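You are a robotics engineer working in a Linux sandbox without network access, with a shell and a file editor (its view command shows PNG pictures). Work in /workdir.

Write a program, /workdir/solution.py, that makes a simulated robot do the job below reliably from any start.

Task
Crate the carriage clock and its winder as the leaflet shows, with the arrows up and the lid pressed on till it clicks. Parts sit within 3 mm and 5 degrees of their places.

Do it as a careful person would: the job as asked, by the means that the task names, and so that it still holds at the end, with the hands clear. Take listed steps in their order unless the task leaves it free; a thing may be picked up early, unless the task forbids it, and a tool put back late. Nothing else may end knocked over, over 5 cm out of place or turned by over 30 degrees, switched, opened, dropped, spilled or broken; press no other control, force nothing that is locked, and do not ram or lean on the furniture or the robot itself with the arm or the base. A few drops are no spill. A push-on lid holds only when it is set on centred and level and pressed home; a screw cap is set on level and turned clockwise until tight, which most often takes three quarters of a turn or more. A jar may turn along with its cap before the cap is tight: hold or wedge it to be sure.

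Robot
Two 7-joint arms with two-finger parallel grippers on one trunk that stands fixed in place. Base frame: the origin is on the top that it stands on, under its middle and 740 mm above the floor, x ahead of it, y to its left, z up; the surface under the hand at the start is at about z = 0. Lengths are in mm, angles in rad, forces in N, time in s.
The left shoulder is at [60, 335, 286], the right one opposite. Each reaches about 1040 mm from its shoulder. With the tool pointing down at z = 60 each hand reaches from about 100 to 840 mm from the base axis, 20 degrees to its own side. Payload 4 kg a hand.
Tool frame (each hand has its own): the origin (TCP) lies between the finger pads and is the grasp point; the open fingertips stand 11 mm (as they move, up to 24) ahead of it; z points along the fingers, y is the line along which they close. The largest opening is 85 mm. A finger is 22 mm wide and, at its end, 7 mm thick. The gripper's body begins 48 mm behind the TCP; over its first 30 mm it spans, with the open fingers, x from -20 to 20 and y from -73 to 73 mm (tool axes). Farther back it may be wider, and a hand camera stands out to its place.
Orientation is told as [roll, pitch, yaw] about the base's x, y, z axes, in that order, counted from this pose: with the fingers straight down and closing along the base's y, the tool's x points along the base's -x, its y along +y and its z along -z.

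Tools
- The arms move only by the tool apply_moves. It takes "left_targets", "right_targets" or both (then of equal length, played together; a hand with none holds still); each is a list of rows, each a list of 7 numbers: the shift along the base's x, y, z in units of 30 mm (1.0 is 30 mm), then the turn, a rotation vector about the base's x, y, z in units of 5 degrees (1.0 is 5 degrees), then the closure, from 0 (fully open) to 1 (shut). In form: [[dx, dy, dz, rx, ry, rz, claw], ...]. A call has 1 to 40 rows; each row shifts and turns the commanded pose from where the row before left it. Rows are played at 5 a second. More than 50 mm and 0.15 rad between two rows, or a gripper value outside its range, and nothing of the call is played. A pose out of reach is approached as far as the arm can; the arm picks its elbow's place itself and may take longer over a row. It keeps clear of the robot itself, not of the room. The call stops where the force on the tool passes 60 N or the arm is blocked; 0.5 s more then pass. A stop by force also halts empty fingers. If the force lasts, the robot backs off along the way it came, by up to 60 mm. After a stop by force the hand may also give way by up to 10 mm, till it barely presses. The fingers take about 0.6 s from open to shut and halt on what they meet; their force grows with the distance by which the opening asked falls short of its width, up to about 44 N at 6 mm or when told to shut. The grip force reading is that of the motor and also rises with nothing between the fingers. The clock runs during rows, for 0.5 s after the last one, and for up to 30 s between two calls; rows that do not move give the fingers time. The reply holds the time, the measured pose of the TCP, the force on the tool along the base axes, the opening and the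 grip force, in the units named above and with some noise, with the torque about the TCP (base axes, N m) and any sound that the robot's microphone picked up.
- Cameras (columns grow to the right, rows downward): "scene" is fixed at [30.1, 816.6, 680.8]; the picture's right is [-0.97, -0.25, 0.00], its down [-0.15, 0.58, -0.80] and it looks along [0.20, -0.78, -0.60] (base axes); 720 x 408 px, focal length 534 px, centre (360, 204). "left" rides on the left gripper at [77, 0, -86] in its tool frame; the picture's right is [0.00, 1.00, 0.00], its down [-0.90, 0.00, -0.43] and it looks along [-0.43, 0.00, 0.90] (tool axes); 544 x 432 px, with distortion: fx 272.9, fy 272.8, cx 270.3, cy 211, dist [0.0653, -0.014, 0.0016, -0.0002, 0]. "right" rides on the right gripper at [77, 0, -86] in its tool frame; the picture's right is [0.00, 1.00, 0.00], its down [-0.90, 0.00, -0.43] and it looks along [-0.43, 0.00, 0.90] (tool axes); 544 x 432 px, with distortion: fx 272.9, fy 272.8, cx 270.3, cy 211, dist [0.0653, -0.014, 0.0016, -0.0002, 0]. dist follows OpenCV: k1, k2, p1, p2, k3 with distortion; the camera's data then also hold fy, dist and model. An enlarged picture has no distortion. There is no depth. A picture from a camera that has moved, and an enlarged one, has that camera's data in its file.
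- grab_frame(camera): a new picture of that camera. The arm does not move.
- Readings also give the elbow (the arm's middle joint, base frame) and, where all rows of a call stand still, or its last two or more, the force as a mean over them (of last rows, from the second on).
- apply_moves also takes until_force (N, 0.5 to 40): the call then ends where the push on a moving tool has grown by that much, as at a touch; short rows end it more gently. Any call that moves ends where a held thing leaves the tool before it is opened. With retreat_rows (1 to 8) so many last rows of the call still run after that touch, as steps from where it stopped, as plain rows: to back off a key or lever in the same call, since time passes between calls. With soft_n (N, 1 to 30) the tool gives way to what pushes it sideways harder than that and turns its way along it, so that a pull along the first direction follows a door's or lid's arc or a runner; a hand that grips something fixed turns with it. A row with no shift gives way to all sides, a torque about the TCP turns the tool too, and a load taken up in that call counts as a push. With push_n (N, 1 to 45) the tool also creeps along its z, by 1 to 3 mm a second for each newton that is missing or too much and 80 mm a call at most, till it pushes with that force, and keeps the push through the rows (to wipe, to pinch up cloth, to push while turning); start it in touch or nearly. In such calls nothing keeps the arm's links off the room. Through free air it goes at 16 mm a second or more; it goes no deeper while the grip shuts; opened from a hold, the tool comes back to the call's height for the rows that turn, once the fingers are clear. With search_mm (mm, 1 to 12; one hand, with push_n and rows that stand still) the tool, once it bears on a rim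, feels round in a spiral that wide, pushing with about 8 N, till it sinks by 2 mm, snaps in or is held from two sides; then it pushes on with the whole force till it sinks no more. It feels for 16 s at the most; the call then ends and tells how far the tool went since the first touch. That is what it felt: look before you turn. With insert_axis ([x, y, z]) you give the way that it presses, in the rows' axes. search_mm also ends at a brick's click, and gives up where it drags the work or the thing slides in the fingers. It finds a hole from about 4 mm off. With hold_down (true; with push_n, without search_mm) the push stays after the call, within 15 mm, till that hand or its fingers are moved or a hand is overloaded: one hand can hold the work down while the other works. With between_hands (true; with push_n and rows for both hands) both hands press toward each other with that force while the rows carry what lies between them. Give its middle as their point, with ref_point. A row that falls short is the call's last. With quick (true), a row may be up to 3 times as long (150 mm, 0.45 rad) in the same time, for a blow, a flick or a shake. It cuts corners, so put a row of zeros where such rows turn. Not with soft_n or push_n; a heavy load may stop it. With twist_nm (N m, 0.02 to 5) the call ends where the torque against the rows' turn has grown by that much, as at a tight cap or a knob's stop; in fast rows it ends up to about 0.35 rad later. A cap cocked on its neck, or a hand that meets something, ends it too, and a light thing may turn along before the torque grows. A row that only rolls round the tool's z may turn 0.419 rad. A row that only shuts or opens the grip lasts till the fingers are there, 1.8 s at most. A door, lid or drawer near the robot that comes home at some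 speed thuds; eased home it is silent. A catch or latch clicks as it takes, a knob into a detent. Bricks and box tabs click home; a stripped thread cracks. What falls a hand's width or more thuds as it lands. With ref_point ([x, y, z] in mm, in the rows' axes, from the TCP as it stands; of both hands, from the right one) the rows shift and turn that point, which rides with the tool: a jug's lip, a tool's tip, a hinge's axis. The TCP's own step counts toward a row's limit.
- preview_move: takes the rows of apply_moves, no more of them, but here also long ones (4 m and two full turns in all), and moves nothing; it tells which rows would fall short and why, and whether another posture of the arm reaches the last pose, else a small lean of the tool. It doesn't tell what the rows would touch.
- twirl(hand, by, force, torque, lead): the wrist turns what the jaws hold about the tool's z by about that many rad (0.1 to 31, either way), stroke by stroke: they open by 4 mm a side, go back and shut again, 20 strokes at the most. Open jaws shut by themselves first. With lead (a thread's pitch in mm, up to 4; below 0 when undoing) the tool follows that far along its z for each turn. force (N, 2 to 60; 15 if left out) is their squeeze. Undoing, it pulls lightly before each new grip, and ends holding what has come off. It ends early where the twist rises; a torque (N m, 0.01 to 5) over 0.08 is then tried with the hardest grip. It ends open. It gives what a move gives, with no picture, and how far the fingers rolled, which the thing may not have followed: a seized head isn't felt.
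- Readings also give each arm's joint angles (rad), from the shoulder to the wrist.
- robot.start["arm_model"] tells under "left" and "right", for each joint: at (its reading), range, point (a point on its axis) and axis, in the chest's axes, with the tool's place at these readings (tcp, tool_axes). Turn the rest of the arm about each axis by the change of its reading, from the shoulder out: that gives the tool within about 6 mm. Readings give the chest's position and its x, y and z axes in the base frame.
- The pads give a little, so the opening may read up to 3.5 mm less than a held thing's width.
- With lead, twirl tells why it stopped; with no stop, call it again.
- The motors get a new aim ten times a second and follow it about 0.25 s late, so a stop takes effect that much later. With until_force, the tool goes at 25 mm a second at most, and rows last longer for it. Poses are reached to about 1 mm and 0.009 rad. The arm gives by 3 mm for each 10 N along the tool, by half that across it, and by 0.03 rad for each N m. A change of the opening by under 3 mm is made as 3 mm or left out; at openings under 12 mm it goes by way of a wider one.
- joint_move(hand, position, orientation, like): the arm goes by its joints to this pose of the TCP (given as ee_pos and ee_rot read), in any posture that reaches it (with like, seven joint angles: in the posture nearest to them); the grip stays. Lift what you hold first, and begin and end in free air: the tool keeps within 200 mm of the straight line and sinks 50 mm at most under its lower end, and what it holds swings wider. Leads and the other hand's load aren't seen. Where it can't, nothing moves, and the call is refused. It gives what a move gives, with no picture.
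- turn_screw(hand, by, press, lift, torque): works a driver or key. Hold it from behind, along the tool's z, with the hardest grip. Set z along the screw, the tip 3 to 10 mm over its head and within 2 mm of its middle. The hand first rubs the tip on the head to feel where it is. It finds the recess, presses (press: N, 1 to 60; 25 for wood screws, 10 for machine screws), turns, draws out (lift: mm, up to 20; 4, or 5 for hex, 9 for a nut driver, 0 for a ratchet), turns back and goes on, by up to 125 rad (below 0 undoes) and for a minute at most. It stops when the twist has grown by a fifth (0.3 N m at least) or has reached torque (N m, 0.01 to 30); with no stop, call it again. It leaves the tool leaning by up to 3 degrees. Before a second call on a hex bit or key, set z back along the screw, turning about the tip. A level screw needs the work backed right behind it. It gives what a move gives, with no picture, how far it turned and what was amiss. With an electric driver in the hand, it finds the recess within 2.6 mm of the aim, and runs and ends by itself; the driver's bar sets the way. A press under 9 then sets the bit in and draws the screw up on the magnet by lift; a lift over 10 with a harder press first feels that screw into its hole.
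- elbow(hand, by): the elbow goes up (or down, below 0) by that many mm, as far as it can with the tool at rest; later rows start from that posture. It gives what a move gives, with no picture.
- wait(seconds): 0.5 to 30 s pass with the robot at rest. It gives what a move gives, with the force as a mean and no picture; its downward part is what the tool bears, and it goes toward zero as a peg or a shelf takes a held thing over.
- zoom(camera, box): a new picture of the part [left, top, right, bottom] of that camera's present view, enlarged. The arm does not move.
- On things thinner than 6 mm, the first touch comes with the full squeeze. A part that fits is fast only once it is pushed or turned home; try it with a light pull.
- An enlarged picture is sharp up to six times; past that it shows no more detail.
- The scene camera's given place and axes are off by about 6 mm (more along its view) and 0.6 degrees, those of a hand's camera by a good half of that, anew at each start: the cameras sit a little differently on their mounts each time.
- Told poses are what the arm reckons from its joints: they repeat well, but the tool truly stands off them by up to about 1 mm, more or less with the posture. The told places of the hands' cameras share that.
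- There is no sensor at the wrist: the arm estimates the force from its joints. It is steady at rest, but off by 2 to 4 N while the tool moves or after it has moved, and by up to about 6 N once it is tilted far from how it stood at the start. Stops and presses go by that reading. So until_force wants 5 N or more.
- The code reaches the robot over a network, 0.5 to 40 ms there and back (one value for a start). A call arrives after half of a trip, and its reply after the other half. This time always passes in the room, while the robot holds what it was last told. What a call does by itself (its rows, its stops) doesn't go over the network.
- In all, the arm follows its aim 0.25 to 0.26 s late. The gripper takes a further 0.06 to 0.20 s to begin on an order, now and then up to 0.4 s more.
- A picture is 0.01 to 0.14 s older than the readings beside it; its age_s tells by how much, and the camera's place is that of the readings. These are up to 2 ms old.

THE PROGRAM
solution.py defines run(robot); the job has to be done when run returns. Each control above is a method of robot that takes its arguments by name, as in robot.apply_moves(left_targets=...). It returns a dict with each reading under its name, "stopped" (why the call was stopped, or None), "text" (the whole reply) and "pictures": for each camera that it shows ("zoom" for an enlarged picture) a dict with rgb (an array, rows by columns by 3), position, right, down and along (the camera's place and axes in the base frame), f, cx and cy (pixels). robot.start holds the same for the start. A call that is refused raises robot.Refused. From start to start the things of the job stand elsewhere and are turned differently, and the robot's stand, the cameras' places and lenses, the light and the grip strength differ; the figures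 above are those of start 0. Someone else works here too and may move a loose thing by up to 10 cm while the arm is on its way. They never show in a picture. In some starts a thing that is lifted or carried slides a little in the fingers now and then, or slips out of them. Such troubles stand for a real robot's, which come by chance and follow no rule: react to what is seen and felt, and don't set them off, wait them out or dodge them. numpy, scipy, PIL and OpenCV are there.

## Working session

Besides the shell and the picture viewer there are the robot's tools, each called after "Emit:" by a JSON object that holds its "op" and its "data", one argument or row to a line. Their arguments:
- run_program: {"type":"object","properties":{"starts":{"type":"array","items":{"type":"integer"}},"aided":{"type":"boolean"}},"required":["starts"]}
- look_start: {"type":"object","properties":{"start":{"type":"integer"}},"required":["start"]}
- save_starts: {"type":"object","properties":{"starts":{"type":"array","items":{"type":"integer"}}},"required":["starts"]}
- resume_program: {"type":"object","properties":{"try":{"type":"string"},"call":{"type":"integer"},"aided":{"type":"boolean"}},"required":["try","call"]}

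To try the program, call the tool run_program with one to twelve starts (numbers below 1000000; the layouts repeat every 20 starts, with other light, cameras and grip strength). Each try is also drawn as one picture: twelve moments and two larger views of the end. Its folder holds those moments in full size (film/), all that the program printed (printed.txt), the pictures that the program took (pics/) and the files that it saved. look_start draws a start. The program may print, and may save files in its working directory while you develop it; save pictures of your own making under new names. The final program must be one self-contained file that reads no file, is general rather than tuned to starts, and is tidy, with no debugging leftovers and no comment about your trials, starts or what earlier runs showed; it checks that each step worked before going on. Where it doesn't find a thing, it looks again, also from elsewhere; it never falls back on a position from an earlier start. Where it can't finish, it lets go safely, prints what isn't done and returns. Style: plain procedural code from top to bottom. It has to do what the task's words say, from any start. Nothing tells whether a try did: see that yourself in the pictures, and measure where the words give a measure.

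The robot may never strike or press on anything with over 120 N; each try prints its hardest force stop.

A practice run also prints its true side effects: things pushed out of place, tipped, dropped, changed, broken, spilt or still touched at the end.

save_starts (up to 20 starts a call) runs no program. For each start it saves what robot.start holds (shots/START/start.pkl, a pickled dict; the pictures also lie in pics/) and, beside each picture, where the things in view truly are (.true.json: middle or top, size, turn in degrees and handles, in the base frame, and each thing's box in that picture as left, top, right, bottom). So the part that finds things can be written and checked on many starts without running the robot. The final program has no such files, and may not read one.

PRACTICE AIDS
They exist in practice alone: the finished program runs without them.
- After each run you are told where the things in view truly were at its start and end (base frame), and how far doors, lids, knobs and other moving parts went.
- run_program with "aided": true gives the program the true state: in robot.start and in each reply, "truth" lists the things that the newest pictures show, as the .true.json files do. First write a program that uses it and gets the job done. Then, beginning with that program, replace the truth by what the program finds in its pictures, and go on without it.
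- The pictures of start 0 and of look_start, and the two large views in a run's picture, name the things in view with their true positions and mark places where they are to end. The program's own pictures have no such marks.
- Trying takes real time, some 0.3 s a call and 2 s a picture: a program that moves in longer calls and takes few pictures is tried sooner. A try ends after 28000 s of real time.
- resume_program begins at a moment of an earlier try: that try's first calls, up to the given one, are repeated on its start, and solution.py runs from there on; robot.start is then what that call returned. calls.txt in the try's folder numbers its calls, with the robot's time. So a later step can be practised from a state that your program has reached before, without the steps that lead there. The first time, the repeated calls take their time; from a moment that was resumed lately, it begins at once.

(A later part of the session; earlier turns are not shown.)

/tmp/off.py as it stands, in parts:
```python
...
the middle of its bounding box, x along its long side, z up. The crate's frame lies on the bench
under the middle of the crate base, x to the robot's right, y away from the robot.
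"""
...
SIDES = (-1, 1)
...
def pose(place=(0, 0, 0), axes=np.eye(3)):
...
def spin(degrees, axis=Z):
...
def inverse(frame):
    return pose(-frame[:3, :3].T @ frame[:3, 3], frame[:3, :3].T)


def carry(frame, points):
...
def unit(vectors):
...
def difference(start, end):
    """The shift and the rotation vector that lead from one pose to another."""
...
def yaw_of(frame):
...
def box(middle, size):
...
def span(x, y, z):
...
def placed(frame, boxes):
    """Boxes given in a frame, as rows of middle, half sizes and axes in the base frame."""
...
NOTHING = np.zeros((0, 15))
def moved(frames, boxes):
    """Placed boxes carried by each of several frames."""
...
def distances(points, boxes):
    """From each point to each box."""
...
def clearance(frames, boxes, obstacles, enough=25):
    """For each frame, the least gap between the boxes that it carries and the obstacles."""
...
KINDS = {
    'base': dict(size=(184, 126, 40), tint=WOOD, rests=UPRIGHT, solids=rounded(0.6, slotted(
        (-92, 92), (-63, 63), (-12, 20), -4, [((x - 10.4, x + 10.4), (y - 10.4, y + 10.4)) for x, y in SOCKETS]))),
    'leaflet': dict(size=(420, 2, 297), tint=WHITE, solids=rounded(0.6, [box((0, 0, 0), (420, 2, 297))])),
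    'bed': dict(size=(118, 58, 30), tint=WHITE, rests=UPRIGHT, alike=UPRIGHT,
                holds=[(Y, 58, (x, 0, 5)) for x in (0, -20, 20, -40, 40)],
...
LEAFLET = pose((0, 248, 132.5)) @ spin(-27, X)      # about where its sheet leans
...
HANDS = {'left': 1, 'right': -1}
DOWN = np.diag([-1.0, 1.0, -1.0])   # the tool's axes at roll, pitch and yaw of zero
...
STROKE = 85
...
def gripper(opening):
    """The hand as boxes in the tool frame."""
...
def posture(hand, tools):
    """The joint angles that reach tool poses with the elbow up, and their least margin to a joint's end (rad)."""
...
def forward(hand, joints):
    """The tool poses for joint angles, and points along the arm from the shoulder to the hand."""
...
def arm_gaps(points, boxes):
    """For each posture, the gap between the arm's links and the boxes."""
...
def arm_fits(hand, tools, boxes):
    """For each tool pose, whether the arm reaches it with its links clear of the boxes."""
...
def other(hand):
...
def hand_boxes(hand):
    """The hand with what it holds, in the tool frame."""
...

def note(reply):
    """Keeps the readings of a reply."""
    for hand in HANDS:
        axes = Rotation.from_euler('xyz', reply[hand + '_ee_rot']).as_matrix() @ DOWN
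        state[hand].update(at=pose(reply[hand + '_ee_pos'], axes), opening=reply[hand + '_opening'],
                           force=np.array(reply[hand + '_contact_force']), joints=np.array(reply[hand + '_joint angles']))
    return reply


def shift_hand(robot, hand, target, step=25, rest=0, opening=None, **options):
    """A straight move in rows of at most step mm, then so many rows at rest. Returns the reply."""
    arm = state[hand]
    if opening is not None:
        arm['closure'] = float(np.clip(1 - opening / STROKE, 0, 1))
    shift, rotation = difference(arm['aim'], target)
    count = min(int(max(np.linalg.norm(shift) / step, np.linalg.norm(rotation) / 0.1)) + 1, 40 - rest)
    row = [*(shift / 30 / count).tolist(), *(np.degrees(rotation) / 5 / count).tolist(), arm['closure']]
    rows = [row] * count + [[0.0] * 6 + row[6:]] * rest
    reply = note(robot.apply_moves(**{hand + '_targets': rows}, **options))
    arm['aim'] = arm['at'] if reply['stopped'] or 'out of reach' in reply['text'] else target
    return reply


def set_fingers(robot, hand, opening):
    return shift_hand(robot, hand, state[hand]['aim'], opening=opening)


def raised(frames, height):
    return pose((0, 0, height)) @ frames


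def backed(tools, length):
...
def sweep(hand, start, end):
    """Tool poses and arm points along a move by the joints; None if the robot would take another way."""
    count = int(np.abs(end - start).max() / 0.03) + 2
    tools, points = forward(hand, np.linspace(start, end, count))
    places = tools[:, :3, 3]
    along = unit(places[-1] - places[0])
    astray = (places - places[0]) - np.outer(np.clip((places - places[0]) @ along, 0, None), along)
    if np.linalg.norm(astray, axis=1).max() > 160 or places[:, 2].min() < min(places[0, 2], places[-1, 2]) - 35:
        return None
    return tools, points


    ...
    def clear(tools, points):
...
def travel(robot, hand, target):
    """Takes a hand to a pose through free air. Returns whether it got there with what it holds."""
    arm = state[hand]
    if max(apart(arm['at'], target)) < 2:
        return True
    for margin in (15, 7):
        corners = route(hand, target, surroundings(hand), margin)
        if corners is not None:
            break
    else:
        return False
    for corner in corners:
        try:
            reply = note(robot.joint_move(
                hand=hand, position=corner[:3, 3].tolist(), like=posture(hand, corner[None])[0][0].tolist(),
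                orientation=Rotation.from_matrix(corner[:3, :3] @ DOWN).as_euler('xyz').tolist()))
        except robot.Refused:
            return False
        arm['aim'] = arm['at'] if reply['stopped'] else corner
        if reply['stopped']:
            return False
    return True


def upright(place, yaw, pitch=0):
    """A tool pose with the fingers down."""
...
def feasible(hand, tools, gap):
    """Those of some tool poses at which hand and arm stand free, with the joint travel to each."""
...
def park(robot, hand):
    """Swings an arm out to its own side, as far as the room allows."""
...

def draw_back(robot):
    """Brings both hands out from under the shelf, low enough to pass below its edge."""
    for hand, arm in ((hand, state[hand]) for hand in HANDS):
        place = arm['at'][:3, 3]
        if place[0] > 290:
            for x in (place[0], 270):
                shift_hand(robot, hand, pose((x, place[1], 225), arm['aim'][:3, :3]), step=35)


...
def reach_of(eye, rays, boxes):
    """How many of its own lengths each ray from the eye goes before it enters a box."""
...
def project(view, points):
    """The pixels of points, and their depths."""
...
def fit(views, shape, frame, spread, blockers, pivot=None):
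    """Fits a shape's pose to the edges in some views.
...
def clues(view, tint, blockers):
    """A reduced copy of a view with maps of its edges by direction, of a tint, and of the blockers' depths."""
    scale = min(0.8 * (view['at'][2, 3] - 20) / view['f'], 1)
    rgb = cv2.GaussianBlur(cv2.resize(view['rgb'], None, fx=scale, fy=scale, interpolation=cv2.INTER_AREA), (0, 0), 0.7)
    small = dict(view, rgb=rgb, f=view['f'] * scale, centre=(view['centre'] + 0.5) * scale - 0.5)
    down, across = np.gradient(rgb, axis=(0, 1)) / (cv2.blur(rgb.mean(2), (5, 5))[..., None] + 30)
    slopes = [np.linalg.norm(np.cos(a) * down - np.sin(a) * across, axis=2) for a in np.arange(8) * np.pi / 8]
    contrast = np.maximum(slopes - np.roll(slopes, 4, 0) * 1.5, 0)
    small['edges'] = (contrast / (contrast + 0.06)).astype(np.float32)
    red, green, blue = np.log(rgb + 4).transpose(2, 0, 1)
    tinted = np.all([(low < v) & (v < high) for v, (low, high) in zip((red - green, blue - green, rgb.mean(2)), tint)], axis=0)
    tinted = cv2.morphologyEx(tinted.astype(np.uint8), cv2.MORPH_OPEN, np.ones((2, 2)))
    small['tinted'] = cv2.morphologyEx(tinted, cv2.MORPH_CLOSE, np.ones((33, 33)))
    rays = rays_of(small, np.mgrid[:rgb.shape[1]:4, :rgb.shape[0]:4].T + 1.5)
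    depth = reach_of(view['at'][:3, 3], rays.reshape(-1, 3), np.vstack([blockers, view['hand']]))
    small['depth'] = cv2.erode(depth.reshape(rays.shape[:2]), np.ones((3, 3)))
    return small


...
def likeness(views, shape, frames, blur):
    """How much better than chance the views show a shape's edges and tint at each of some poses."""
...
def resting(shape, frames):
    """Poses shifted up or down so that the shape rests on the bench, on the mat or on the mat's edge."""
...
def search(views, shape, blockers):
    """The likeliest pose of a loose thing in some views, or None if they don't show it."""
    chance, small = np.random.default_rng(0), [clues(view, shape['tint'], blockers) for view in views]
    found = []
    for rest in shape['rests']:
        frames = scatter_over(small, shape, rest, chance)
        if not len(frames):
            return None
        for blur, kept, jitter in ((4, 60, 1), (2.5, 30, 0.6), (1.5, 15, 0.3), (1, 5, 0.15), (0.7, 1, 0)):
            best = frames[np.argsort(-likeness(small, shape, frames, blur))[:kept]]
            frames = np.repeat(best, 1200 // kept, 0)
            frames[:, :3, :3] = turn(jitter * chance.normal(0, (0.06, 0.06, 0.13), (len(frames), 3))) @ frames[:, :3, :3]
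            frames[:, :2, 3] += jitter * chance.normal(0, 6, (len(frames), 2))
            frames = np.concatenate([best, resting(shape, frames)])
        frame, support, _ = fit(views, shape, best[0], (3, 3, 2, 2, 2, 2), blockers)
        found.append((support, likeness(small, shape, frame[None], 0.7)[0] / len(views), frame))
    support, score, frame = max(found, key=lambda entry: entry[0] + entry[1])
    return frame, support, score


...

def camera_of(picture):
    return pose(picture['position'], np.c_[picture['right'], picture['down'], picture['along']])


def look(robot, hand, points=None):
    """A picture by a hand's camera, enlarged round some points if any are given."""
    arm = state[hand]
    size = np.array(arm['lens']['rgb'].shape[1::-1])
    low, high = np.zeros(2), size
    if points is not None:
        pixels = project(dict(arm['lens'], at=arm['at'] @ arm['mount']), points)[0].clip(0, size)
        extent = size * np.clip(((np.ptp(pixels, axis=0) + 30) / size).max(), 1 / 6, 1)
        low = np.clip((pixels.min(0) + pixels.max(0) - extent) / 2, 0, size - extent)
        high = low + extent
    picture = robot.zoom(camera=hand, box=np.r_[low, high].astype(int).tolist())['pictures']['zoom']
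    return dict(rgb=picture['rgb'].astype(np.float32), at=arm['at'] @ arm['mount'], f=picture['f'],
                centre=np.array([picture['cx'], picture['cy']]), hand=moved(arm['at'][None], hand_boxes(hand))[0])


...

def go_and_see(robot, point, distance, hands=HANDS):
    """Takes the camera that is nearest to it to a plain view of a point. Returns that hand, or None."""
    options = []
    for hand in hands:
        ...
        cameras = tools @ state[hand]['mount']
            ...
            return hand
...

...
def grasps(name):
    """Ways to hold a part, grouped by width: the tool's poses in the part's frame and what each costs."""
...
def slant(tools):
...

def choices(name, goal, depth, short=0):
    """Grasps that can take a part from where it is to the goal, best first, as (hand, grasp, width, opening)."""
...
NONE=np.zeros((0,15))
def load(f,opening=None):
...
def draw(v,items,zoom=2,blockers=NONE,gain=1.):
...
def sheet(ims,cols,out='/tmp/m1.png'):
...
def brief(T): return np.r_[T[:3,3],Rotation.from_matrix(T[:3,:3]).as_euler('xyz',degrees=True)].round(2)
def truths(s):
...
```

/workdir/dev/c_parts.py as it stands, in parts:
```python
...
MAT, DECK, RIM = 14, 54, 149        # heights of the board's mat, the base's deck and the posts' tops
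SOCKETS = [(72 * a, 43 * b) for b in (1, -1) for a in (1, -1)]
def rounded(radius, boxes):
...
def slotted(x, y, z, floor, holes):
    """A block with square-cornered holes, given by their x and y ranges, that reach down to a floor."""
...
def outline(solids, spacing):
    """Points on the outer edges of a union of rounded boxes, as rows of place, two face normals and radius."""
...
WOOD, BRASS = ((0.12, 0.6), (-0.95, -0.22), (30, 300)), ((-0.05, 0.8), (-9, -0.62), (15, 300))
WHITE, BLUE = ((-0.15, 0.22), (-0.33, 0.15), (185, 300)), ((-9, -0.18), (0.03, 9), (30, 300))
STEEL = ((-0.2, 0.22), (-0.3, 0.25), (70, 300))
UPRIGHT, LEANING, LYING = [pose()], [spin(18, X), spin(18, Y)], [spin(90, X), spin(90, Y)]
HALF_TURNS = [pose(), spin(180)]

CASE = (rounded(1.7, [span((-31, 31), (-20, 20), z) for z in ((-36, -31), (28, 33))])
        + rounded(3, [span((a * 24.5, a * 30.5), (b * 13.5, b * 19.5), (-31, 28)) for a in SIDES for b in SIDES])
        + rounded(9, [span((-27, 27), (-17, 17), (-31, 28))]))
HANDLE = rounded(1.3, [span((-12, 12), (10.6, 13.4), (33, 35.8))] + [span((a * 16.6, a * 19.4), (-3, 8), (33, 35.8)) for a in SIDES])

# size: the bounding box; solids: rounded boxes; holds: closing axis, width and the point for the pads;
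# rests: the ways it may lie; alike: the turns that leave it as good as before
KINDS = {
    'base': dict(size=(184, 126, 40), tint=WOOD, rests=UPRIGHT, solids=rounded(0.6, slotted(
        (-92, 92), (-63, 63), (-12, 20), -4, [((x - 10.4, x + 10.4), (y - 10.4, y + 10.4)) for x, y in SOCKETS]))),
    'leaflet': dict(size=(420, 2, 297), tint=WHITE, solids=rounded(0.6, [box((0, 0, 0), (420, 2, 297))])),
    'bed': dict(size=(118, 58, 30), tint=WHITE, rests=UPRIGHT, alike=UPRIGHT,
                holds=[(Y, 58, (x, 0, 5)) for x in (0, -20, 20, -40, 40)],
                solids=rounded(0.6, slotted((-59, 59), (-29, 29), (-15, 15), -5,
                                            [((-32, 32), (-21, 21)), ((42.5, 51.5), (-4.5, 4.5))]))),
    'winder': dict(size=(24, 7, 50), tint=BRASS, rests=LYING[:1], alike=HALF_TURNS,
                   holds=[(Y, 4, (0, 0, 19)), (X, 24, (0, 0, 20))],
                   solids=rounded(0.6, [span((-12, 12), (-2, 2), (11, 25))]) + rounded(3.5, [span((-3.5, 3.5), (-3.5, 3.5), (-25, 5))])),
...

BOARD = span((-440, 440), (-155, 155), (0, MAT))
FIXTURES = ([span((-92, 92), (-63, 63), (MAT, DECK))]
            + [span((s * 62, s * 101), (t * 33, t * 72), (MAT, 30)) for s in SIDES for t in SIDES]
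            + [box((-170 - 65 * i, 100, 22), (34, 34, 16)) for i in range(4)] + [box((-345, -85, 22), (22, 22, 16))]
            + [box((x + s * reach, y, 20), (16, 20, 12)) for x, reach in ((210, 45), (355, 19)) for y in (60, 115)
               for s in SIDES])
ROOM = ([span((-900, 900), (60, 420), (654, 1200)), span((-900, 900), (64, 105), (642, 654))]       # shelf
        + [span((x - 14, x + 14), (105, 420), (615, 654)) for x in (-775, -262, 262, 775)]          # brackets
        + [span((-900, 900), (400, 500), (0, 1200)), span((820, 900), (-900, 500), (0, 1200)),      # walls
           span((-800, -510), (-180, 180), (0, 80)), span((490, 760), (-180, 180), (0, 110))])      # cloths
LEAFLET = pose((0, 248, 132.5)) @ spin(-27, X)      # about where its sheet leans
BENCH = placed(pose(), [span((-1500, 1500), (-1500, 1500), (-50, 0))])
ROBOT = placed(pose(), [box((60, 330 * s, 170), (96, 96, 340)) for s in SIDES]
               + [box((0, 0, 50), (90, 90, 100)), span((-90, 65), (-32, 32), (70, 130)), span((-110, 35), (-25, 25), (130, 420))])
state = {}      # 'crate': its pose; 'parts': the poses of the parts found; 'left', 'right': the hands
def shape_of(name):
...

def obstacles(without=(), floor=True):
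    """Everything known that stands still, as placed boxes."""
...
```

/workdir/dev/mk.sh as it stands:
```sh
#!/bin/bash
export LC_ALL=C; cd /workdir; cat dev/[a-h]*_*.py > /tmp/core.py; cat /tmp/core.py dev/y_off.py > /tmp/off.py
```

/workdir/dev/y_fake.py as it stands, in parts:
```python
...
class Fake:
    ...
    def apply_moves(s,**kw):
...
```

View /tmp/m1.png

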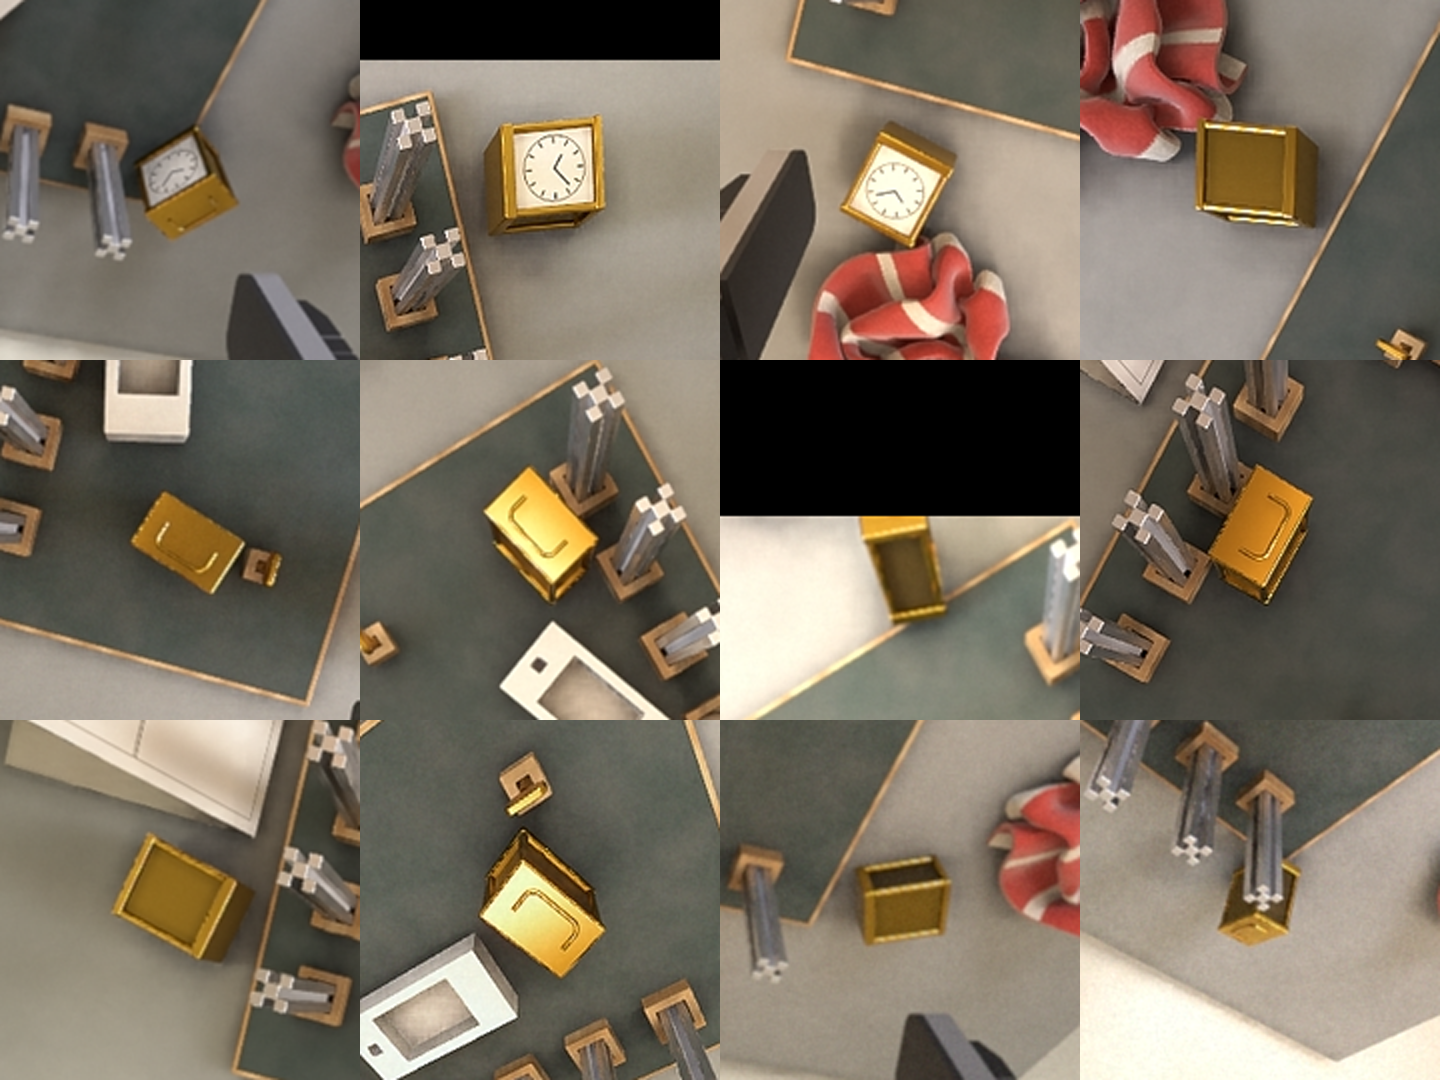

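```bash
cd /workdir; cat > /tmp/v3.py <<'E'
exec(open('/tmp/off.py').read())
S=pickle.load(open('/workdir/dev/survey.pkl','rb'))
ims=[]
for n,k in ((25,3),(26,3),(38,3),(23,4),(34,3),(23,6)):
    v=S[n][k]; T=truths(n); C=pose((*T['crate base']['centre'][:2],0))@spin(-90)
    xs=np.arange(-850,-250,1.25) if k==3 and n!=34 else np.arange(250,850,1.25) if k==4 else np.arange(-400,200,1.25) if n==34 else np.arange(-250,350,1.25)
    ys=np.arange(330,-220,-1.25); g=np.stack(np.meshgrid(xs,ys),-1); P=carry(C,np.dstack([g,np.full(g.shape[:2],15.)]))
    im=cv2.remap(v['rgb'],project(v,P)[0].astype(np.float32),None,cv2.INTER_LINEAR)
    for x in range(-800,900,100):
        u=int((x-xs[0])/1.25); cv2.line(im,(u,0),(u,500),(0,255,255),1); cv2.putText(im,str(x),(u,12),0,.4,(0,255,255))
    for y in range(-200,400,100):
        u=int((330-y)/1.25); cv2.line(im,(0,u),(500,u),(0,255,255),1); cv2.putText(im,str(y),(0,u),0,.4,(0,255,255))
    if n==34 or k==6:
        l=T['crate leaflet']; F=C@pose((T['crate base']['centre'][1]-l['centre'][1],0,0))@LEAFLET
        print(brief(inverse(C)@fit([dict(v,rgb=v['rgb'].astype(np.float32))],KINDS['leaflet'],F,(5,8,2,1,.2,1),NONE)[0]))
        im=draw(dict(v,rgb=v['rgb'].astype(np.float32)),[(KINDS['leaflet'],F,(255,0,255))],1)
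    ims.append(im)
sheet(ims,3)
E
python /tmp/v3.py
```

```text
[-53.41 246.41 132.39 -27.01  -0.63  -0.54]
[ 79.87 254.59 132.89 -26.99   0.29   0.06]
```

View /tmp/m1.png

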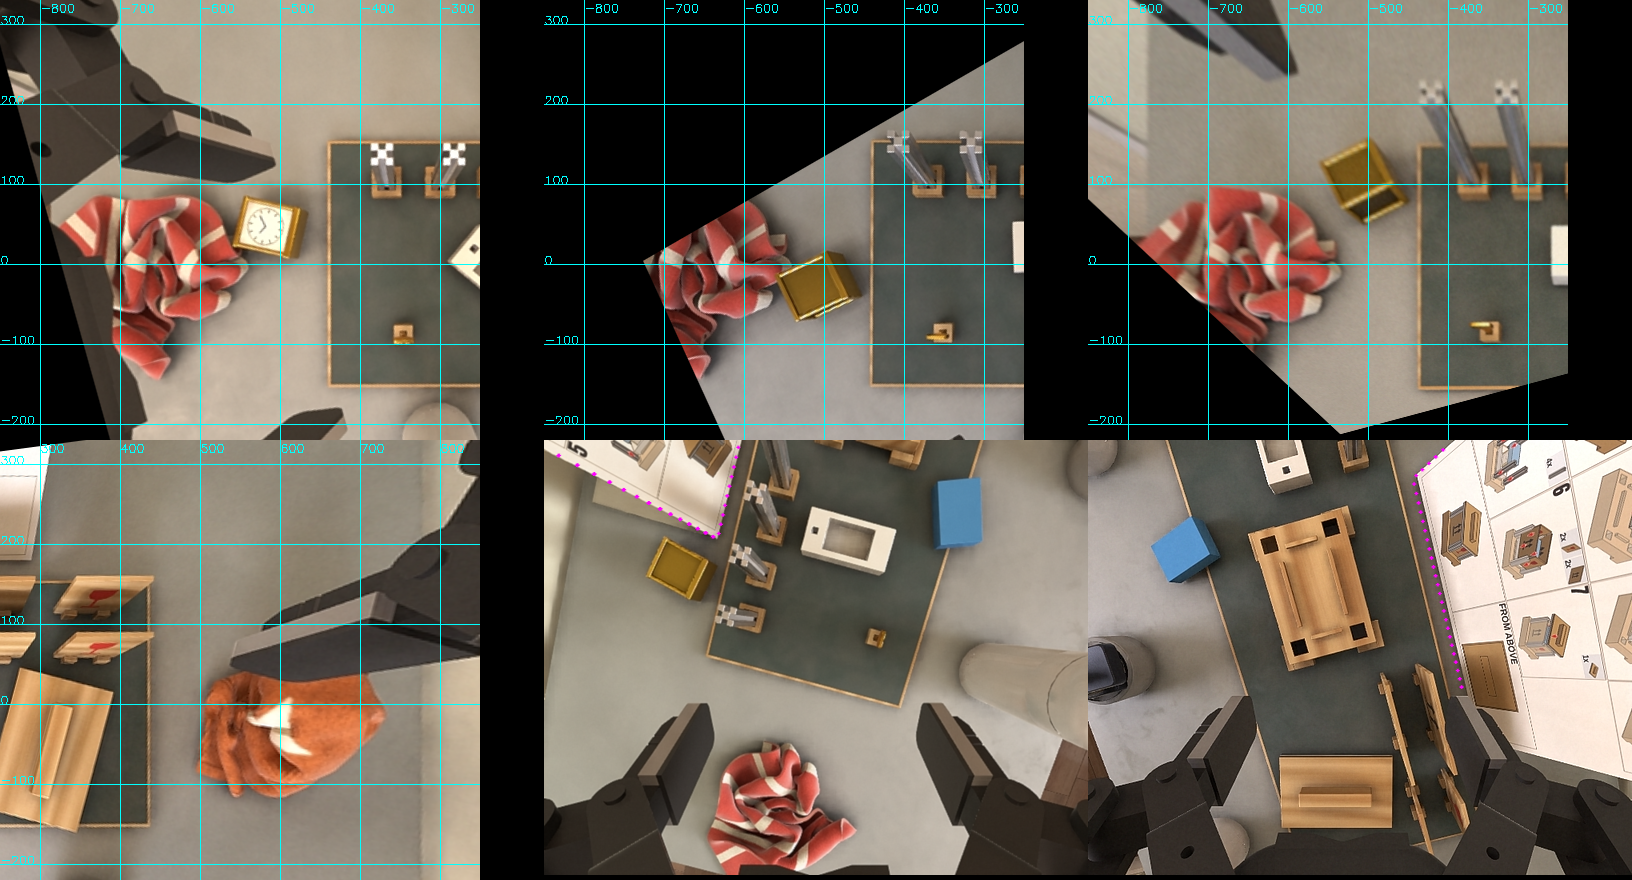

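```bash
cd /workdir; cp -r dev /tmp/dev_bak1; python - <<'E'
p='dev/c_parts.py'; s=open(p).read()
a=s.index("CASE = (rounded"); b=s.index("# size: the bounding box;")
s=s[:a]+'''HANDLE = rounded(1.3, [span((-12, 12), (10.6, 13.4), (33, 35.8))]
                 + [span((a * 16.6, a * 19.4), (-3, 8), (33, 35.8)) for a in SIDES])
POST = [box((0, 0, 0), (8, 8, 119))] + [box((6.6 * a, 6.6 * b, 0), (6.8, 6.8, 119)) for a in SIDES for b in SIDES]


def model(size, solids, **more):
    return {'size': size, 'solids': solids, 'edges': outline(solids, max(size) / 30), 'hull': [box((0, 0, 0), size)], **more}


def block(size, radius, **more):
    return model(size, rounded(radius, [box((0, 0, 0), size)]), **more)


'''+s[b:]
a=s.index("# size: the bounding box;"); b=s.index("BOARD = span")
s=s[:a]+'''# size: the bounding box; solids: rounded boxes for the cameras; hull: boxes to keep clear of;
# rests: the ways it may lie; alike: the turns that leave it as good as before;
# twins: the turns that only its mark tells apart; holds: closing axis, width and point for the pads;
# depth: how far it goes into its place
KINDS = {
    'base': model((184, 126, 40), rounded(0.6, slotted(
        (-92, 92), (-63, 63), (-12, 20), -4, [((x - 10.4, x + 10.4), (y - 10.4, y + 10.4)) for x, y in SOCKETS])),
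        tint=WOOD, rests=UPRIGHT),
    'leaflet': block((420, 2, 297), 0.6, tint=WHITE),
    'bed': model((118, 58, 30), rounded(0.6, slotted((-59, 59), (-29, 29), (-15, 15), -5, [((-32, 32), (-21, 21))])),
                 tint=WHITE, rests=UPRIGHT, alike=UPRIGHT, twins=HALF_TURNS, depth=6,
                 mark=model((9, 9, 1), rounded(0.1, [span((42.5, 51.5), (-4.5, 4.5), (14.9, 15.1))])),
                 holds=[(Y, 58, (x, 0, 5)) for x in (0, -20, 20, -40, 40)]),
    'winder': model((24, 7, 50), rounded(0.6, [span((-12, 12), (-2, 2), (11, 25))])
                    + rounded(3.5, [span((-3.5, 3.5), (-3.5, 3.5), (-25, 5))]),
                    hull=[span((-12, 12), (-2, 2), (5, 25)), span((-3.5, 3.5), (-3.5, 3.5), (-25, 5))],
                    tint=BRASS, rests=LYING[:1], alike=HALF_TURNS, depth=20,
                    holds=[(Y, 4, (0, 0, 19)), (X, 24, (0, 0, 20))]),
    'clock': model((62, 40, 72), rounded(1.7, [span((-31, 31), (-20, 20), (-36, 33))]),
                   tint=BRASS, rests=UPRIGHT + LEANING + LYING, alike=UPRIGHT, depth=20, mark=model((40, 20, 3), HANDLE),
                   twins=[pose((0, 0, -1.5)) @ spin(90 * k, Y) @ half @ pose((0, 0, 1.5)) for k in range(4) for half in HALF_TURNS],
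                   holds=[(Y, 40, (x, 0, z)) for x in (0, -14, 14) for z in (22, 30)]
                   + [(X, 62, (0, y, z)) for y in (0, -8, 8) for z in (12, 22, 30)]),
    'cap': block((84, 58, 23), 0.6, tint=BLUE, rests=UPRIGHT + LEANING, alike=HALF_TURNS, depth=12,
                 holds=[(Y, 58, (x, 0, z)) for x in (0, -18, 18) for z in (2, 6)]),
    'post': model((20, 20, 119), rounded(0.4, POST), tint=STEEL, rests=LYING[:1], alike=[spin(90 * k) for k in range(4)],
                  depth=24, holds=[(axis, 20, (0, 0, z)) for axis in (X, Y) for z in (42, 25)]),
    'long panel': block((134, 5, 94), 0.5, tint=WOOD, rests=LYING[:1], alike=HALF_TURNS, depth=95, short=12,
                        holds=[(Y, 5, (0, 0, 43))]),
    'short panel': block((76, 5, 94), 0.5, tint=WOOD, rests=LYING[:1], alike=HALF_TURNS, depth=95,
                         holds=[(Y, 5, (0, 0, 34))]),
    'lid': model((176, 118, 34), rounded(0.6, [span((-88, 88), (-59, 59), (-9, -1)), span((-55, 55), (-10, 10), (-1, 17))]),
                 hull=[span((-88, 88), (-59, 59), (-17, -1)), span((-55, 55), (-10, 10), (-1, 17))],
                 tint=WOOD, rests=UPRIGHT, alike=HALF_TURNS, depth=8,
                 holds=[(Y, 20, (x, 0, z)) for x in (0, -15, 15) for z in (12, 16)]),
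}

# name: kind, its place in the finished crate, the parts that it goes into, and where the job board
# keeps it (None: it lies loose)
PARTS = {
    'base': ('base', pose((0, 0, DECK - 20)), [], None),
    'foam bed': ('bed', pose((0, 0, DECK + 15)), ['base'], None),
    'winder': ('winder', pose((47, 0, 89)), ['foam bed'], pose((-345, -85, 43))),
    'clock': ('clock', pose((0, 0, 100)), ['foam bed'], None),
    'foam cap': ('cap', pose((0, 0, 135.5)), ['clock'], None),
    **{f'post {i + 1}': ('post', pose((*SOCKETS[i], RIM - 59.5)), ['base'], pose((-170 - 65 * i, 100, 77.5))) for i in range(4)},
    'far panel': ('long panel', pose((0, 43, DECK + 47)), ['post 1', 'post 2'], pose((210, 60, MAT + 47))),
    'near panel': ('long panel', pose((0, -43, DECK + 47)), ['post 3', 'post 4'], pose((210, 115, MAT + 47))),
    'left panel': ('short panel', pose((-72, 0, DECK + 47)) @ spin(90), ['post 2', 'post 4'], pose((355, 60, MAT + 47))),
    'right panel': ('short panel', pose((72, 0, DECK + 47)) @ spin(90), ['post 1', 'post 3'], pose((355, 115, MAT + 47))),
    'lid': ('lid', pose((0, 0, RIM + 9)), ['base'], None),
}

'''+s[b:]
s=s.replace('''FIXTURES = ([span((-92, 92), (-63, 63), (MAT, DECK))]
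            + [span((s * 62''','''FIXTURES = ([span((s * 62''')
s=s.replace("span((-800, -510), (-180, 180), (0, 80)), span((490, 760), (-180, 180), (0, 110))])      # cloths","span((-790, -560), (-150, 90), (0, 55)), span((495, 740), (-120, 50), (0, 110))])        # cloths")
s=s.replace("pose((0, 248, 132.5))","pose((0, 250, 132.5))")
a=s.index("def obstacles(")
s=s[:a]+'''def things(without=()):
    """The robot's trunk and the things on the bench that have been found, as placed boxes."""
    found = [ROBOT] + [placed(frame, shape_of(name)['hull']) for name, frame in state['parts'].items() if name not in without]
    return np.vstack(found if state['crate'] is None else found + [placed(state['crate'], FIXTURES), state['leaflet']])


def obstacles(without=(), floor=True):
    """All that the arms have to keep clear of."""
    if state['crate'] is None:
        room = placed(pose(), [span((345, 900), (-1200, 1200), (642, 1200)), span((90, 700), (-1200, 1200), (0, 150))])
    else:
        room = placed(state['crate'], ROOM + [BOARD] * floor)
    return np.vstack([things(without), room] + [BENCH] * floor)
'''
open(p,'w').write(s)

p='dev/d_arm.py'; s=open(p).read()
a=s.index("def note("); b=s.index("def raised(")
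s=s[:a]+'''def note(reply):
    """Keeps the readings of a reply."""
    for hand in HANDS:
        arm, axes = state[hand], Rotation.from_euler('xyz', reply[hand + '_ee_rot']).as_matrix() @ DOWN
        arm.update(at=pose(reply[hand + '_ee_pos'], axes), opening=reply[hand + '_opening'],
                   force=np.array(reply[hand + '_contact_force']), joints=np.array(reply[hand + '_joint angles']))
        if arm['load']:
            state['parts'][arm['load']] = arm['at'] @ arm['grip']
    return reply


def shift_hand(robot, hand, target, step=25, rest=0, opening=None, **options):
    """A straight move by what a hand lacks to a pose, in rows of at most step mm, then rows at rest."""
    arm = state[hand]
    if opening is not None:
        arm['closure'] = float(np.clip(1 - opening / STROKE, 0, 1))
    shift, rotation = difference(arm['at'], target)
    count = min(int(max(np.linalg.norm(shift) / step, np.linalg.norm(rotation) / 0.1)) + 1, 40 - rest)
    row = [*(shift / 30 / count).tolist(), *(np.degrees(rotation) / 5 / count).tolist(), arm['closure']]
    rows = [row] * count + [[0.0] * 6 + row[6:]] * rest
    return note(robot.apply_moves(**{hand + '_targets': rows}, **options))


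def set_fingers(robot, hand, opening):
    return shift_hand(robot, hand, state[hand]['at'], opening=opening)


'''+s[b:]
s=s.replace("        arm['aim'] = arm['at'] if reply['stopped'] else corner\n","")
s=s.replace("arm['aim'][:3, :3]","arm['at'][:3, :3]")
s=s.replace('''def draw_back(''','''def take_turn(robot, hand):
    """Gets the other arm out of a hand's way."""
    if state['busy'] != hand and park(robot, other(hand)):
        state['busy'] = hand


def draw_back(''')
open(p,'w').write(s)

p='dev/ef_find.py'; s=open(p).read()
s=s.replace("scale = min(0.8 * (view['at'][2, 3] - 20) / view['f'], 1)","scale = min((view['at'][2, 3] - 20) / view['f'], 1)").replace("np.ones((33, 33))","np.ones((41, 41))")
s=s.replace('''"""The likeliest pose of a loose thing in some views, or None if they don't show it."""''','''"""The likeliest pose of a loose thing in some views, and its likeness."""''')
s=s.replace("            return None\n","            return pose(), 0\n")
s=s.replace('''    return frame, support, score
''','''    return frame, score * (support > 0.6)
''')
s=s.replace("    found = []\n    for rest","    found = []\n    for rest")
open(p,'w').write(s)

p='dev/f_look.py'; s=open(p).read()
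s=s.replace("hand=moved(arm['at'][None], hand_boxes(hand))[0])","hand=moved(arm['at'][None], gripper(arm['opening']))[0])")
a=s.index("def go_and_see(")
s=s[:a]+'''def corners_of(name, frame=None, margin=0):
    size = np.array(shape_of(name)['size']) / 2 + margin
    return carry(state['parts'][name] if frame is None else frame, list(itertools.product(*zip(-size, size))))


def go_and_see(robot, points, distance, toward=Z, without=()):
    """Takes a camera to a plain view of some points, from a given side if it can. Returns the hand, or None."""
    middle, blockers, options = points.mean(0), things(without), []
    for hand in HANDS:
        tools = np.array([upright((0, 0, 0), yaw, pitch) for yaw in range(0, 360, 15) for pitch in (35, 20, 0, -15, -30)])
        cameras = tools @ state[hand]['mount']
        sights = cameras[:, :3, :3] @ unit(np.array([0, -0.25, 1]))
        tools[:, :3, 3] = middle - distance * sights - cameras[:, :3, 3]
        for tool, way in zip(*feasible(hand, tools, 20)):
            eye = (tool @ state[hand]['mount'])[:3, 3]
            hidden = np.mean(reach_of(eye, points - eye, blockers) < 0.97)
            astray = np.linalg.norm(unit(eye - middle) - toward)
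            options.append((0.6 * way + 4 * astray + 3 * hidden + (hand != state['busy']), hand, tool))
    for _, hand, tool in sorted(options, key=lambda option: option[0])[:6]:
        take_turn(robot, hand)
        if travel(robot, hand, tool):
            return hand
    return None


def find_crate(robot):
    """Looks for the crate base, measures it from close by and enters the racked parts. Returns whether it did."""
    shape = shape_of('base')
    for y in (0, -300, 300, -550, 550, -150, 150):
        hand = go_and_see(robot, np.array([(300.0, y, DECK)]), 430)
        frame, score = search([look(robot, hand)], shape, ROBOT) if hand else (None, 0)
        if score > 0.4:
            set_crate(frame)
            hand = go_and_see(robot, corners_of('base')[1::2], 260, without=['base'])
            if hand:
                view = look(robot, hand, corners_of('base', margin=10))
                frame, support, _ = fit([view], shape, state['parts']['base'], (4, 4, 0.7, 0.15, 0.15, 1.5), NOTHING)
                if support > 0.7:
                    set_crate(frame)
                    return True
            state.update(crate=None, parts={})
    return False


def set_crate(base):
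    crate = pose((*base[:2, 3], 0)) @ spin(yaw_of(base) % 180 - 180)
    state.update(crate=crate, leaflet=placed(crate @ LEAFLET, [box((0, 0, 0), (600, 12, 300))]))
    state['parts'] = {name: crate @ rack for name, (*_, rack) in PARTS.items() if rack is not None}
    state['parts']['base'] = crate @ PARTS['base'][1]


def find_leaflet(views):
    """Narrows the room kept for the leaflet down to where the views show it."""
    shape, small = KINDS['leaflet'], [clues(view, WHITE, NOTHING) for view in views]
    frames = np.array([state['crate'] @ pose((x, y, 0)) @ LEAFLET for x in range(-160, 160, 4) for y in range(-12, 13, 4)])
    frame, support, _ = fit(views, shape, frames[np.argmax(likeness(small, shape, frames, 2))], (4, 4, 1, 1, 0.2, 1), NOTHING)
    if support > 0.5:
        state['leaflet'] = placed(frame, [box((0, 0, 0), (430, 12, 300))])


def survey(robot, names, around=None):
    """Looks over the bench, nearest places first, till some loose things have been seen. Returns the views."""
    spots = [carry(state['crate'], (x, y, 30)) for x, y in SURVEY]
    if around is not None:
        spots = [np.r_[around[:2], 30]] + sorted(spots, key=lambda spot: np.linalg.norm(spot - around))
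    best, views = dict.fromkeys(names, 0.15), []
    for name in names:
        state['parts'].pop(name, None)
    while spots and min(best.values()) < 0.4:
        hand = go_and_see(robot, spots.pop(0)[None], 400)
        if hand is None:
            continue
        views.append(look(robot, hand))
        for name in [name for name in names if best[name] < 0.4]:
            frame, score = search(views[-1:], shape_of(name), things([name]))
            if score > best[name]:
                best[name], state['parts'][name] = score, frame
                if score < 0.4:
                    spots.insert(0, frame[:3, 3])
    return views


def right_way_round(views, name, frame):
    """Of the poses that look alike but for a part's mark, the one that shows it; None if none does."""
    shape, found = shape_of(name), []
    for twin in shape['twins']:
        blockers = np.vstack([things([name]), placed(frame @ twin, np.array(shape['solids'])[:, :6])])
        _, support, count = fit(views, shape['mark'], frame @ twin, (0.7, 0.7, 0.7, 0.5, 0.5, 0.5), blockers)
        found.append((support * min(count / 40, 1), frame @ twin))
    support, frame = max(found, key=lambda entry: entry[0])
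    return frame if support > 0.6 else None


def inspect(robot, name):
    """Measures a loose thing from two or more sides. Returns whether it is now known."""
    shape, frame, views = shape_of(name), state['parts'][name], []
    level = unit((frame[:3, :3] * (1, 1, 1)).T[np.argsort(np.abs(frame[2, :3]) - 0.2 * np.array([1, 0, 2]))[:2]] * (1, 1, 0))
    for side in (level[0], -level[0], level[1], -level[1]):
        hand = go_and_see(robot, corners_of(name), 150 + max(shape['size']), unit(Z + 0.7 * side), [name])
        if hand:
            views.append(look(robot, hand, corners_of(name, margin=25)))
        if len(views) > 1:
            frame, score = search(views, shape, things([name]))
            if score < 0.25:
                return False
            frame = right_way_round(views, name, frame) if 'mark' in shape else frame
            if frame is not None:
                state['parts'][name] = frame
                return True
    return False


def locate(robot, name, around):
    """Finds a loose thing afresh, beginning where it was. Returns whether it did."""
    for _ in range(3):
        if name in state['parts'] and inspect(robot, name):
            return True
        survey(robot, [name], around)
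    return False


def begin(robot):
    state.clear()
    state.update(crate=None, parts={}, busy=None, **{hand: dict(load=None, closure=0.0) for hand in HANDS})
    note(robot.start)
    for hand in HANDS:
        picture = robot.start['pictures'][hand]
        state[hand].update(mount=inverse(state[hand]['at']) @ camera_of(picture),
                           lens=dict(rgb=picture['rgb'], f=picture['f'], centre=np.array([picture['cx'], picture['cy']])))
'''
s=s.replace("(frame[:3, :3] * (1, 1, 1)).T","frame[:3, :3].T")
s=s.replace("def camera_of(","SURVEY = [(-290, 20), (-60, -110), (290, -60), (0, 90), (-460, 60), (-330, 190), (-260, -160), (440, 0), (160, -160)]\n\n\ndef camera_of(")
open(p,'w').write(s)

p='dev/g_plan.py'; s=open(p).read()
a=s.index("def choices(")
s=s[:a]+'''def choices(name, start, goals, depth=0, short=0, steepest=55):
    """Ways to take a part from a pose to one of some goals, best first, as (hand, grasp, width, opening, goal)."""
    world, around, found = obstacles([name]), obstacles([name], floor=False), []
    for (width, tools, costs), hand in itertools.product(grasps(name), HANDS):
        picks = start @ tools
        keep = slant(picks) < 58
        for stops in (picks, backed(picks, 55), raised(picks, 45)):
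            keep &= arm_fits(hand, stops, world)
        tools, costs, picks = tools[keep], costs[keep], picks[keep]
        if not keep.any():
            continue
        openings = np.minimum(width + np.array([22, 14, 8]), STROKE)
        room = np.array([np.min([clearance(backed(picks, v), gripper(opening), around) for v in (0, 25, 55)], axis=0)
                         for opening in openings])
        crowding = np.maximum(8 - room, 0) / 4 + [[0], [0.4], [0.7]] + 100 * (room < 2)
        joints, margin = posture(hand, picks)
        costs = costs + crowding.min(0) + slant(picks) / 25 + 3 * np.maximum(0.5 - margin, 0) + 0.5 * (hand != state['busy'])
        costs += 0.1 * np.abs(joints[:, 6] - state[hand]['joints'][6]) + 100 * (clearance(picks, gripper(width), world) < 1)
        for rank, goal in enumerate(goals):
            chosen = np.flatnonzero((costs < 100) & (slant(goal @ tools) < steepest))
            puts = raised(goal @ tools[chosen], short)
            if not len(puts):
                continue
            keep = np.min([clearance(backed(puts, v), gripper(width + 8), world) for v in (0, 20, 45)], axis=0) > 1
            for stops in (puts, backed(puts, 45), raised(puts, depth - short + 25)):
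                keep &= arm_fits(hand, stops, world)
            ends, margin = posture(hand, puts)
            totals = costs[chosen] + slant(puts) / 10 + 3 * np.maximum(0.5 - margin, 0) + 0.1 * np.abs(ends - joints[chosen]).max(1)
            found += [(total + 0.01 * rank, hand, tools[i], width, openings[crowding[:, i].argmin()], goal)
                      for total, i in zip(totals[keep], chosen[keep])]
    return [entry[1:] for entry in sorted(found, key=lambda entry: entry[0])]


def free_spots(name, attitude):
    """Poses in which a part could be set down on the roomiest places of the mat."""
    places = carry(state['crate'], [(x, y, 60) for x in range(-380, 400, 20) for y in range(-110, 120, 20)])
    room = distances(places, things([name])).min(1).clip(0, 85) - 0.02 * np.linalg.norm(places - state['crate'][:3, 3], axis=1)
    spots = []
    for _ in range(2):
        place = places[room.argmax()]
        spots += [pose(place) @ spin(yaw) @ attitude for yaw in range(0, 360, 45)]
        room[np.linalg.norm(places - place, axis=1) < 150] = -np.inf
    return resting(shape_of(name), np.array(spots))


def plan(name):
    """The ways to put a part in its place and True; failing those, ways to a better starting point and False."""
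    shape, here = shape_of(name), state['parts'][name]
    stands = shape['rests'][0] is UPRIGHT[0]
    goals = [state['crate'] @ PARTS[name][1] @ alike for alike in shape['alike']]
    found = choices(name, here, goals, shape['depth'], shape.get('short', 0), 33 if stands else 55)
    if found:
        return found, True
    standing = free_spots(name, pose()) if stands else []
    found = choices(name, here, standing)
    if not found:
        axis = np.argmax(np.abs(here[2, :3]))
        level = pose(axes=Rotation.align_vectors([Z], [np.eye(3)[axis] * np.sign(here[2, axis])])[0].as_matrix())
        found = choices(name, here, [spot for spot in free_spots(name, level) if choices(name, spot, standing)])
    return found, False
'''
open(p,'w').write(s)
E
sed -i '/^for sh in KINDS.values():/,+1d' dev/y_off.py; bash dev/mk.sh
cat > /tmp/t3.py <<'E'
exec(open('/tmp/off.py').read()); exec(open('/workdir/dev/y_fake.py').read())
S=pickle.load(open('/workdir/dev/survey.pkl','rb'))
TN={'foam bed':'foam bed','clock':'carriage clock','foam cap':'foam cap','lid':'crate lid'}
for n in map(int,sys.argv[1].split(',')):
    T=truths(n); begin(Fake(n%20)); set_crate(pose((*T['crate base']['centre'][:2],34))@spin(-90))
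    V=[dict(v,rgb=v['rgb'].astype(np.float32)) for v in S[n]] if n in S else None
    if V: find_leaflet(V[3:6]); print('leaflet',(state['leaflet'][0,:4]).round(),T['crate leaflet']['centre'])
    for k,tn in TN.items():
        t=T[tn]; F=pose(t['centre'])@spin(t['yaw'])
        if t['tilt']:
            F=max((search([v],shape_of(k),things([k])) for v in V[2:7]),key=lambda e:e[1])[0]
        state['parts'][k]=F
    out=[]
    for name in list(PARTS)[1:]:
        t=time.time()
        for k in range(3):
            f,final=plan(name)
            if not f: out.append(f'{name}: NONE'); break
            h,g,w,o,G=f[0]; state['busy']=h
            sl=slant(state['parts'][name]@g),slant(G@g)
            if max(sl)>5 or not final or o<w+22 and o<85: out.append(f'{name}: {h[0]} w{w} o{o} {sl[0]:.0f}/{sl[1]:.0f} {"" if final else "spot "+str(brief(inverse(state["crate"])@G).round())} {time.time()-t:.1f}s')
            state['parts'][name]=G
            if final: break
    print(n,' | '.join(out))
E
(python /tmp/t3.py 21,23,25,26,27,30,0,2,4 > /tmp/o1 2>&1 &  python /tmp/t3.py 31,33,34,35,38,39,9,12,16 > /tmp/o2 2>&1; wait); cat /tmp/o1 /tmp/o2
```

```text
leaflet [ 588. -218.  132.  215.] [614.0, -219.0, 133.0]
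21 foam cap: l w58 o80 10/0  0.2s | far panel: NONE | near panel: NONE | lid: r w20 o42 30/30  0.1s
leaflet [591. -50. 133. 215.] [616.0, -52.0, 133.0]
23 winder: r w4 o26 15/15  0.0s | clock: l w62 o84 1/0 spot [180. -30.  34.  90.   0. -45.] 6.7s | clock: r w62 o70 45/45 spot [-180.  -10.   50.    0.    0.  180.] 7.5s | foam cap: r w58 o80 13/0  0.2s | far panel: NONE | near panel: NONE
leaflet [531.  32. 132. 215.] [556.0, 33.0, 133.0]
25 winder: r w4 o26 15/15  0.0s | clock: l w62 o84 3/0 spot [180. -90.  34.  90.   0. -90.] 5.8s | clock: r w62 o84 45/45 spot [-180.  -10.   50.    0.    0.  180.] 6.6s | foam cap: r w58 o80 7/0  0.2s | far panel: NONE | near panel: NONE
leaflet [530. 144. 133. 215.] [556.0, 143.0, 133.0]
26 winder: l w4 o26 15/15  0.1s | clock: NONE | foam cap: r w58 o80 21/15  0.1s | far panel: NONE | near panel: NONE
leaflet [583. -15. 132. 215.] [611.0, -15.0, 133.0]
27 foam bed: NONE | foam cap: NONE
leaflet [589. 181. 133. 215.] [615.0, 180.0, 133.0]
30 foam cap: r w58 o66 0/0  0.1s | far panel: NONE | near panel: NONE
0 winder: r w4 o26 15/15  0.0s | far panel: NONE | near panel: NONE
2 winder: r w4 o26 15/15  0.1s | far panel: NONE | near panel: NONE
4 winder: l w24 o46 15/15  0.1s | far panel: NONE | near panel: NONE
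leaflet [588. 130. 133. 215.] [615.0, 130.0, 133.0]
31 foam bed: l w58 o66 0/0  0.2s | clock: l w40 o62 37/45 spot [200. -30.  50.   0.   0. -90.] 0.8s | foam cap: r w58 o80 6/15  0.2s | far panel: NONE | near panel: NONE
leaflet [588. -20. 133. 215.] [615.0, -20.0, 133.0]
33 foam bed: l w58 o72 0/0  0.2s | foam cap: r w58 o66 32/30  0.1s | far panel: NONE | near panel: NONE
leaflet [579.  33. 132. 215.] [608.0, 33.0, 133.0]
34 clock: NONE | far panel: NONE | near panel: NONE
leaflet [ 581. -300.  132.  215.] [606.0, -300.0, 133.0]
35 foam cap: r w58 o80 14/0  0.2s | far panel: NONE | near panel: NONE
leaflet [586. 169. 133. 215.] [613.0, 168.0, 133.0]
38 clock: l w62 o84 5/0 spot [200. -30.  34.  90.   0.  90.] 6.5s | clock: l w62 o84 45/45 spot [-180.  -10.   50.    0.    0.   90.] 7.2s | foam cap: r w58 o72 0/0  0.1s | far panel: NONE | near panel: NONE
leaflet [535.  23. 133. 215.] [562.0, 25.0, 133.0]
39 winder: r w4 o26 15/15  0.1s | clock: l w40 o62 5/15  0.3s | foam cap: r w58 o80 11/0  0.2s | far panel: NONE | near panel: NONE
9 winder: l w4 o26 15/15  0.1s | far panel: NONE | near panel: NONE
12 far panel: NONE | near panel: NONE
16 far panel: NONE | near panel: NONE
```

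```bash
cd /workdir; cat > /tmp/t4.py <<'E'
exec(open('/tmp/off.py').read()); exec(open('/workdir/dev/y_fake.py').read())
S=pickle.load(open('/workdir/dev/survey.pkl','rb'))
TN={'foam bed':'foam bed','clock':'carriage clock','foam cap':'foam cap','lid':'crate lid'}
for n,name in ((27,'foam cap'),(34,'clock'),(26,'clock'),(33,'foam cap')):
    T=truths(n); begin(Fake(n%20)); set_crate(pose((*T['crate base']['centre'][:2],34))@spin(-90))
    V=[dict(v,rgb=v['rgb'].astype(np.float32)) for v in S[n]]; find_leaflet(V[3:6])
    F=state['parts'][name]=max((search([v],shape_of(name),things([name])) for v in V[2:7]),key=lambda e:e[1])[0]
    print(n,name,brief(F),T[TN[name]]['centre'])
    world,around=obstacles([name]),obstacles([name],floor=False)
    for (w,tools,costs),h in itertools.product(grasps(name),HANDS):
        P=F@tools; P=P[slant(P)<58]
        if not len(P): continue
        j,m=posture(h,P); g=arm_gaps(forward(h,j)[1],world); c=clearance(P,gripper(w),world); r=clearance(P,gripper(w+8),around)
        print(' ',w,h,len(P),'margin',(m>.15).sum(),m.max().round(2),'gap',(g>8).sum(),'both',((m>.15)&(g>8)).sum(),'floor',(c>1).sum(),'room',(r>2).sum(),'all',((m>.15)&(g>8)&(c>1)&(r>2)).sum())
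E
python /tmp/t4.py
```

```text
27 foam cap [170.59  28.    21.71  25.81   0.2  -90.44] [172.0, 28.0, 23.0]
  58 left 84 margin 48 0.45 gap 16 both 4 floor 6 room 44 all 0
  58 right 84 margin 48 0.45 gap 4 both 4 floor 6 room 44 all 0
34 clock [546.84 302.83  17.99  88.64   0.78  76.53] [548.0, 304.0, 20.0]
  62 left 120 margin 39 0.97 gap 38 both 21 floor 0 room 0 all 0
  62 right 120 margin 0 -0.25 gap 56 both 0 floor 0 room 0 all 0
26 clock [ 256.93  633.26   20.5    89.81    3.84 -156.03] [255.0, 629.0, 20.0]
  62 left 120 margin 101 0.67 gap 120 both 101 floor 26 room 36 all 16
  62 right 120 margin 0 -0.25 gap 66 both 0 floor 26 room 36 all 0
33 foam cap [160.05  -1.19  18.84  17.46   2.88 -91.02] [160.0, -2.0, 20.0]
  58 left 84 margin 40 0.48 gap 36 both 10 floor 12 room 34 all 0
  58 right 84 margin 44 0.5 gap 40 both 14 floor 12 room 34 all 2
```

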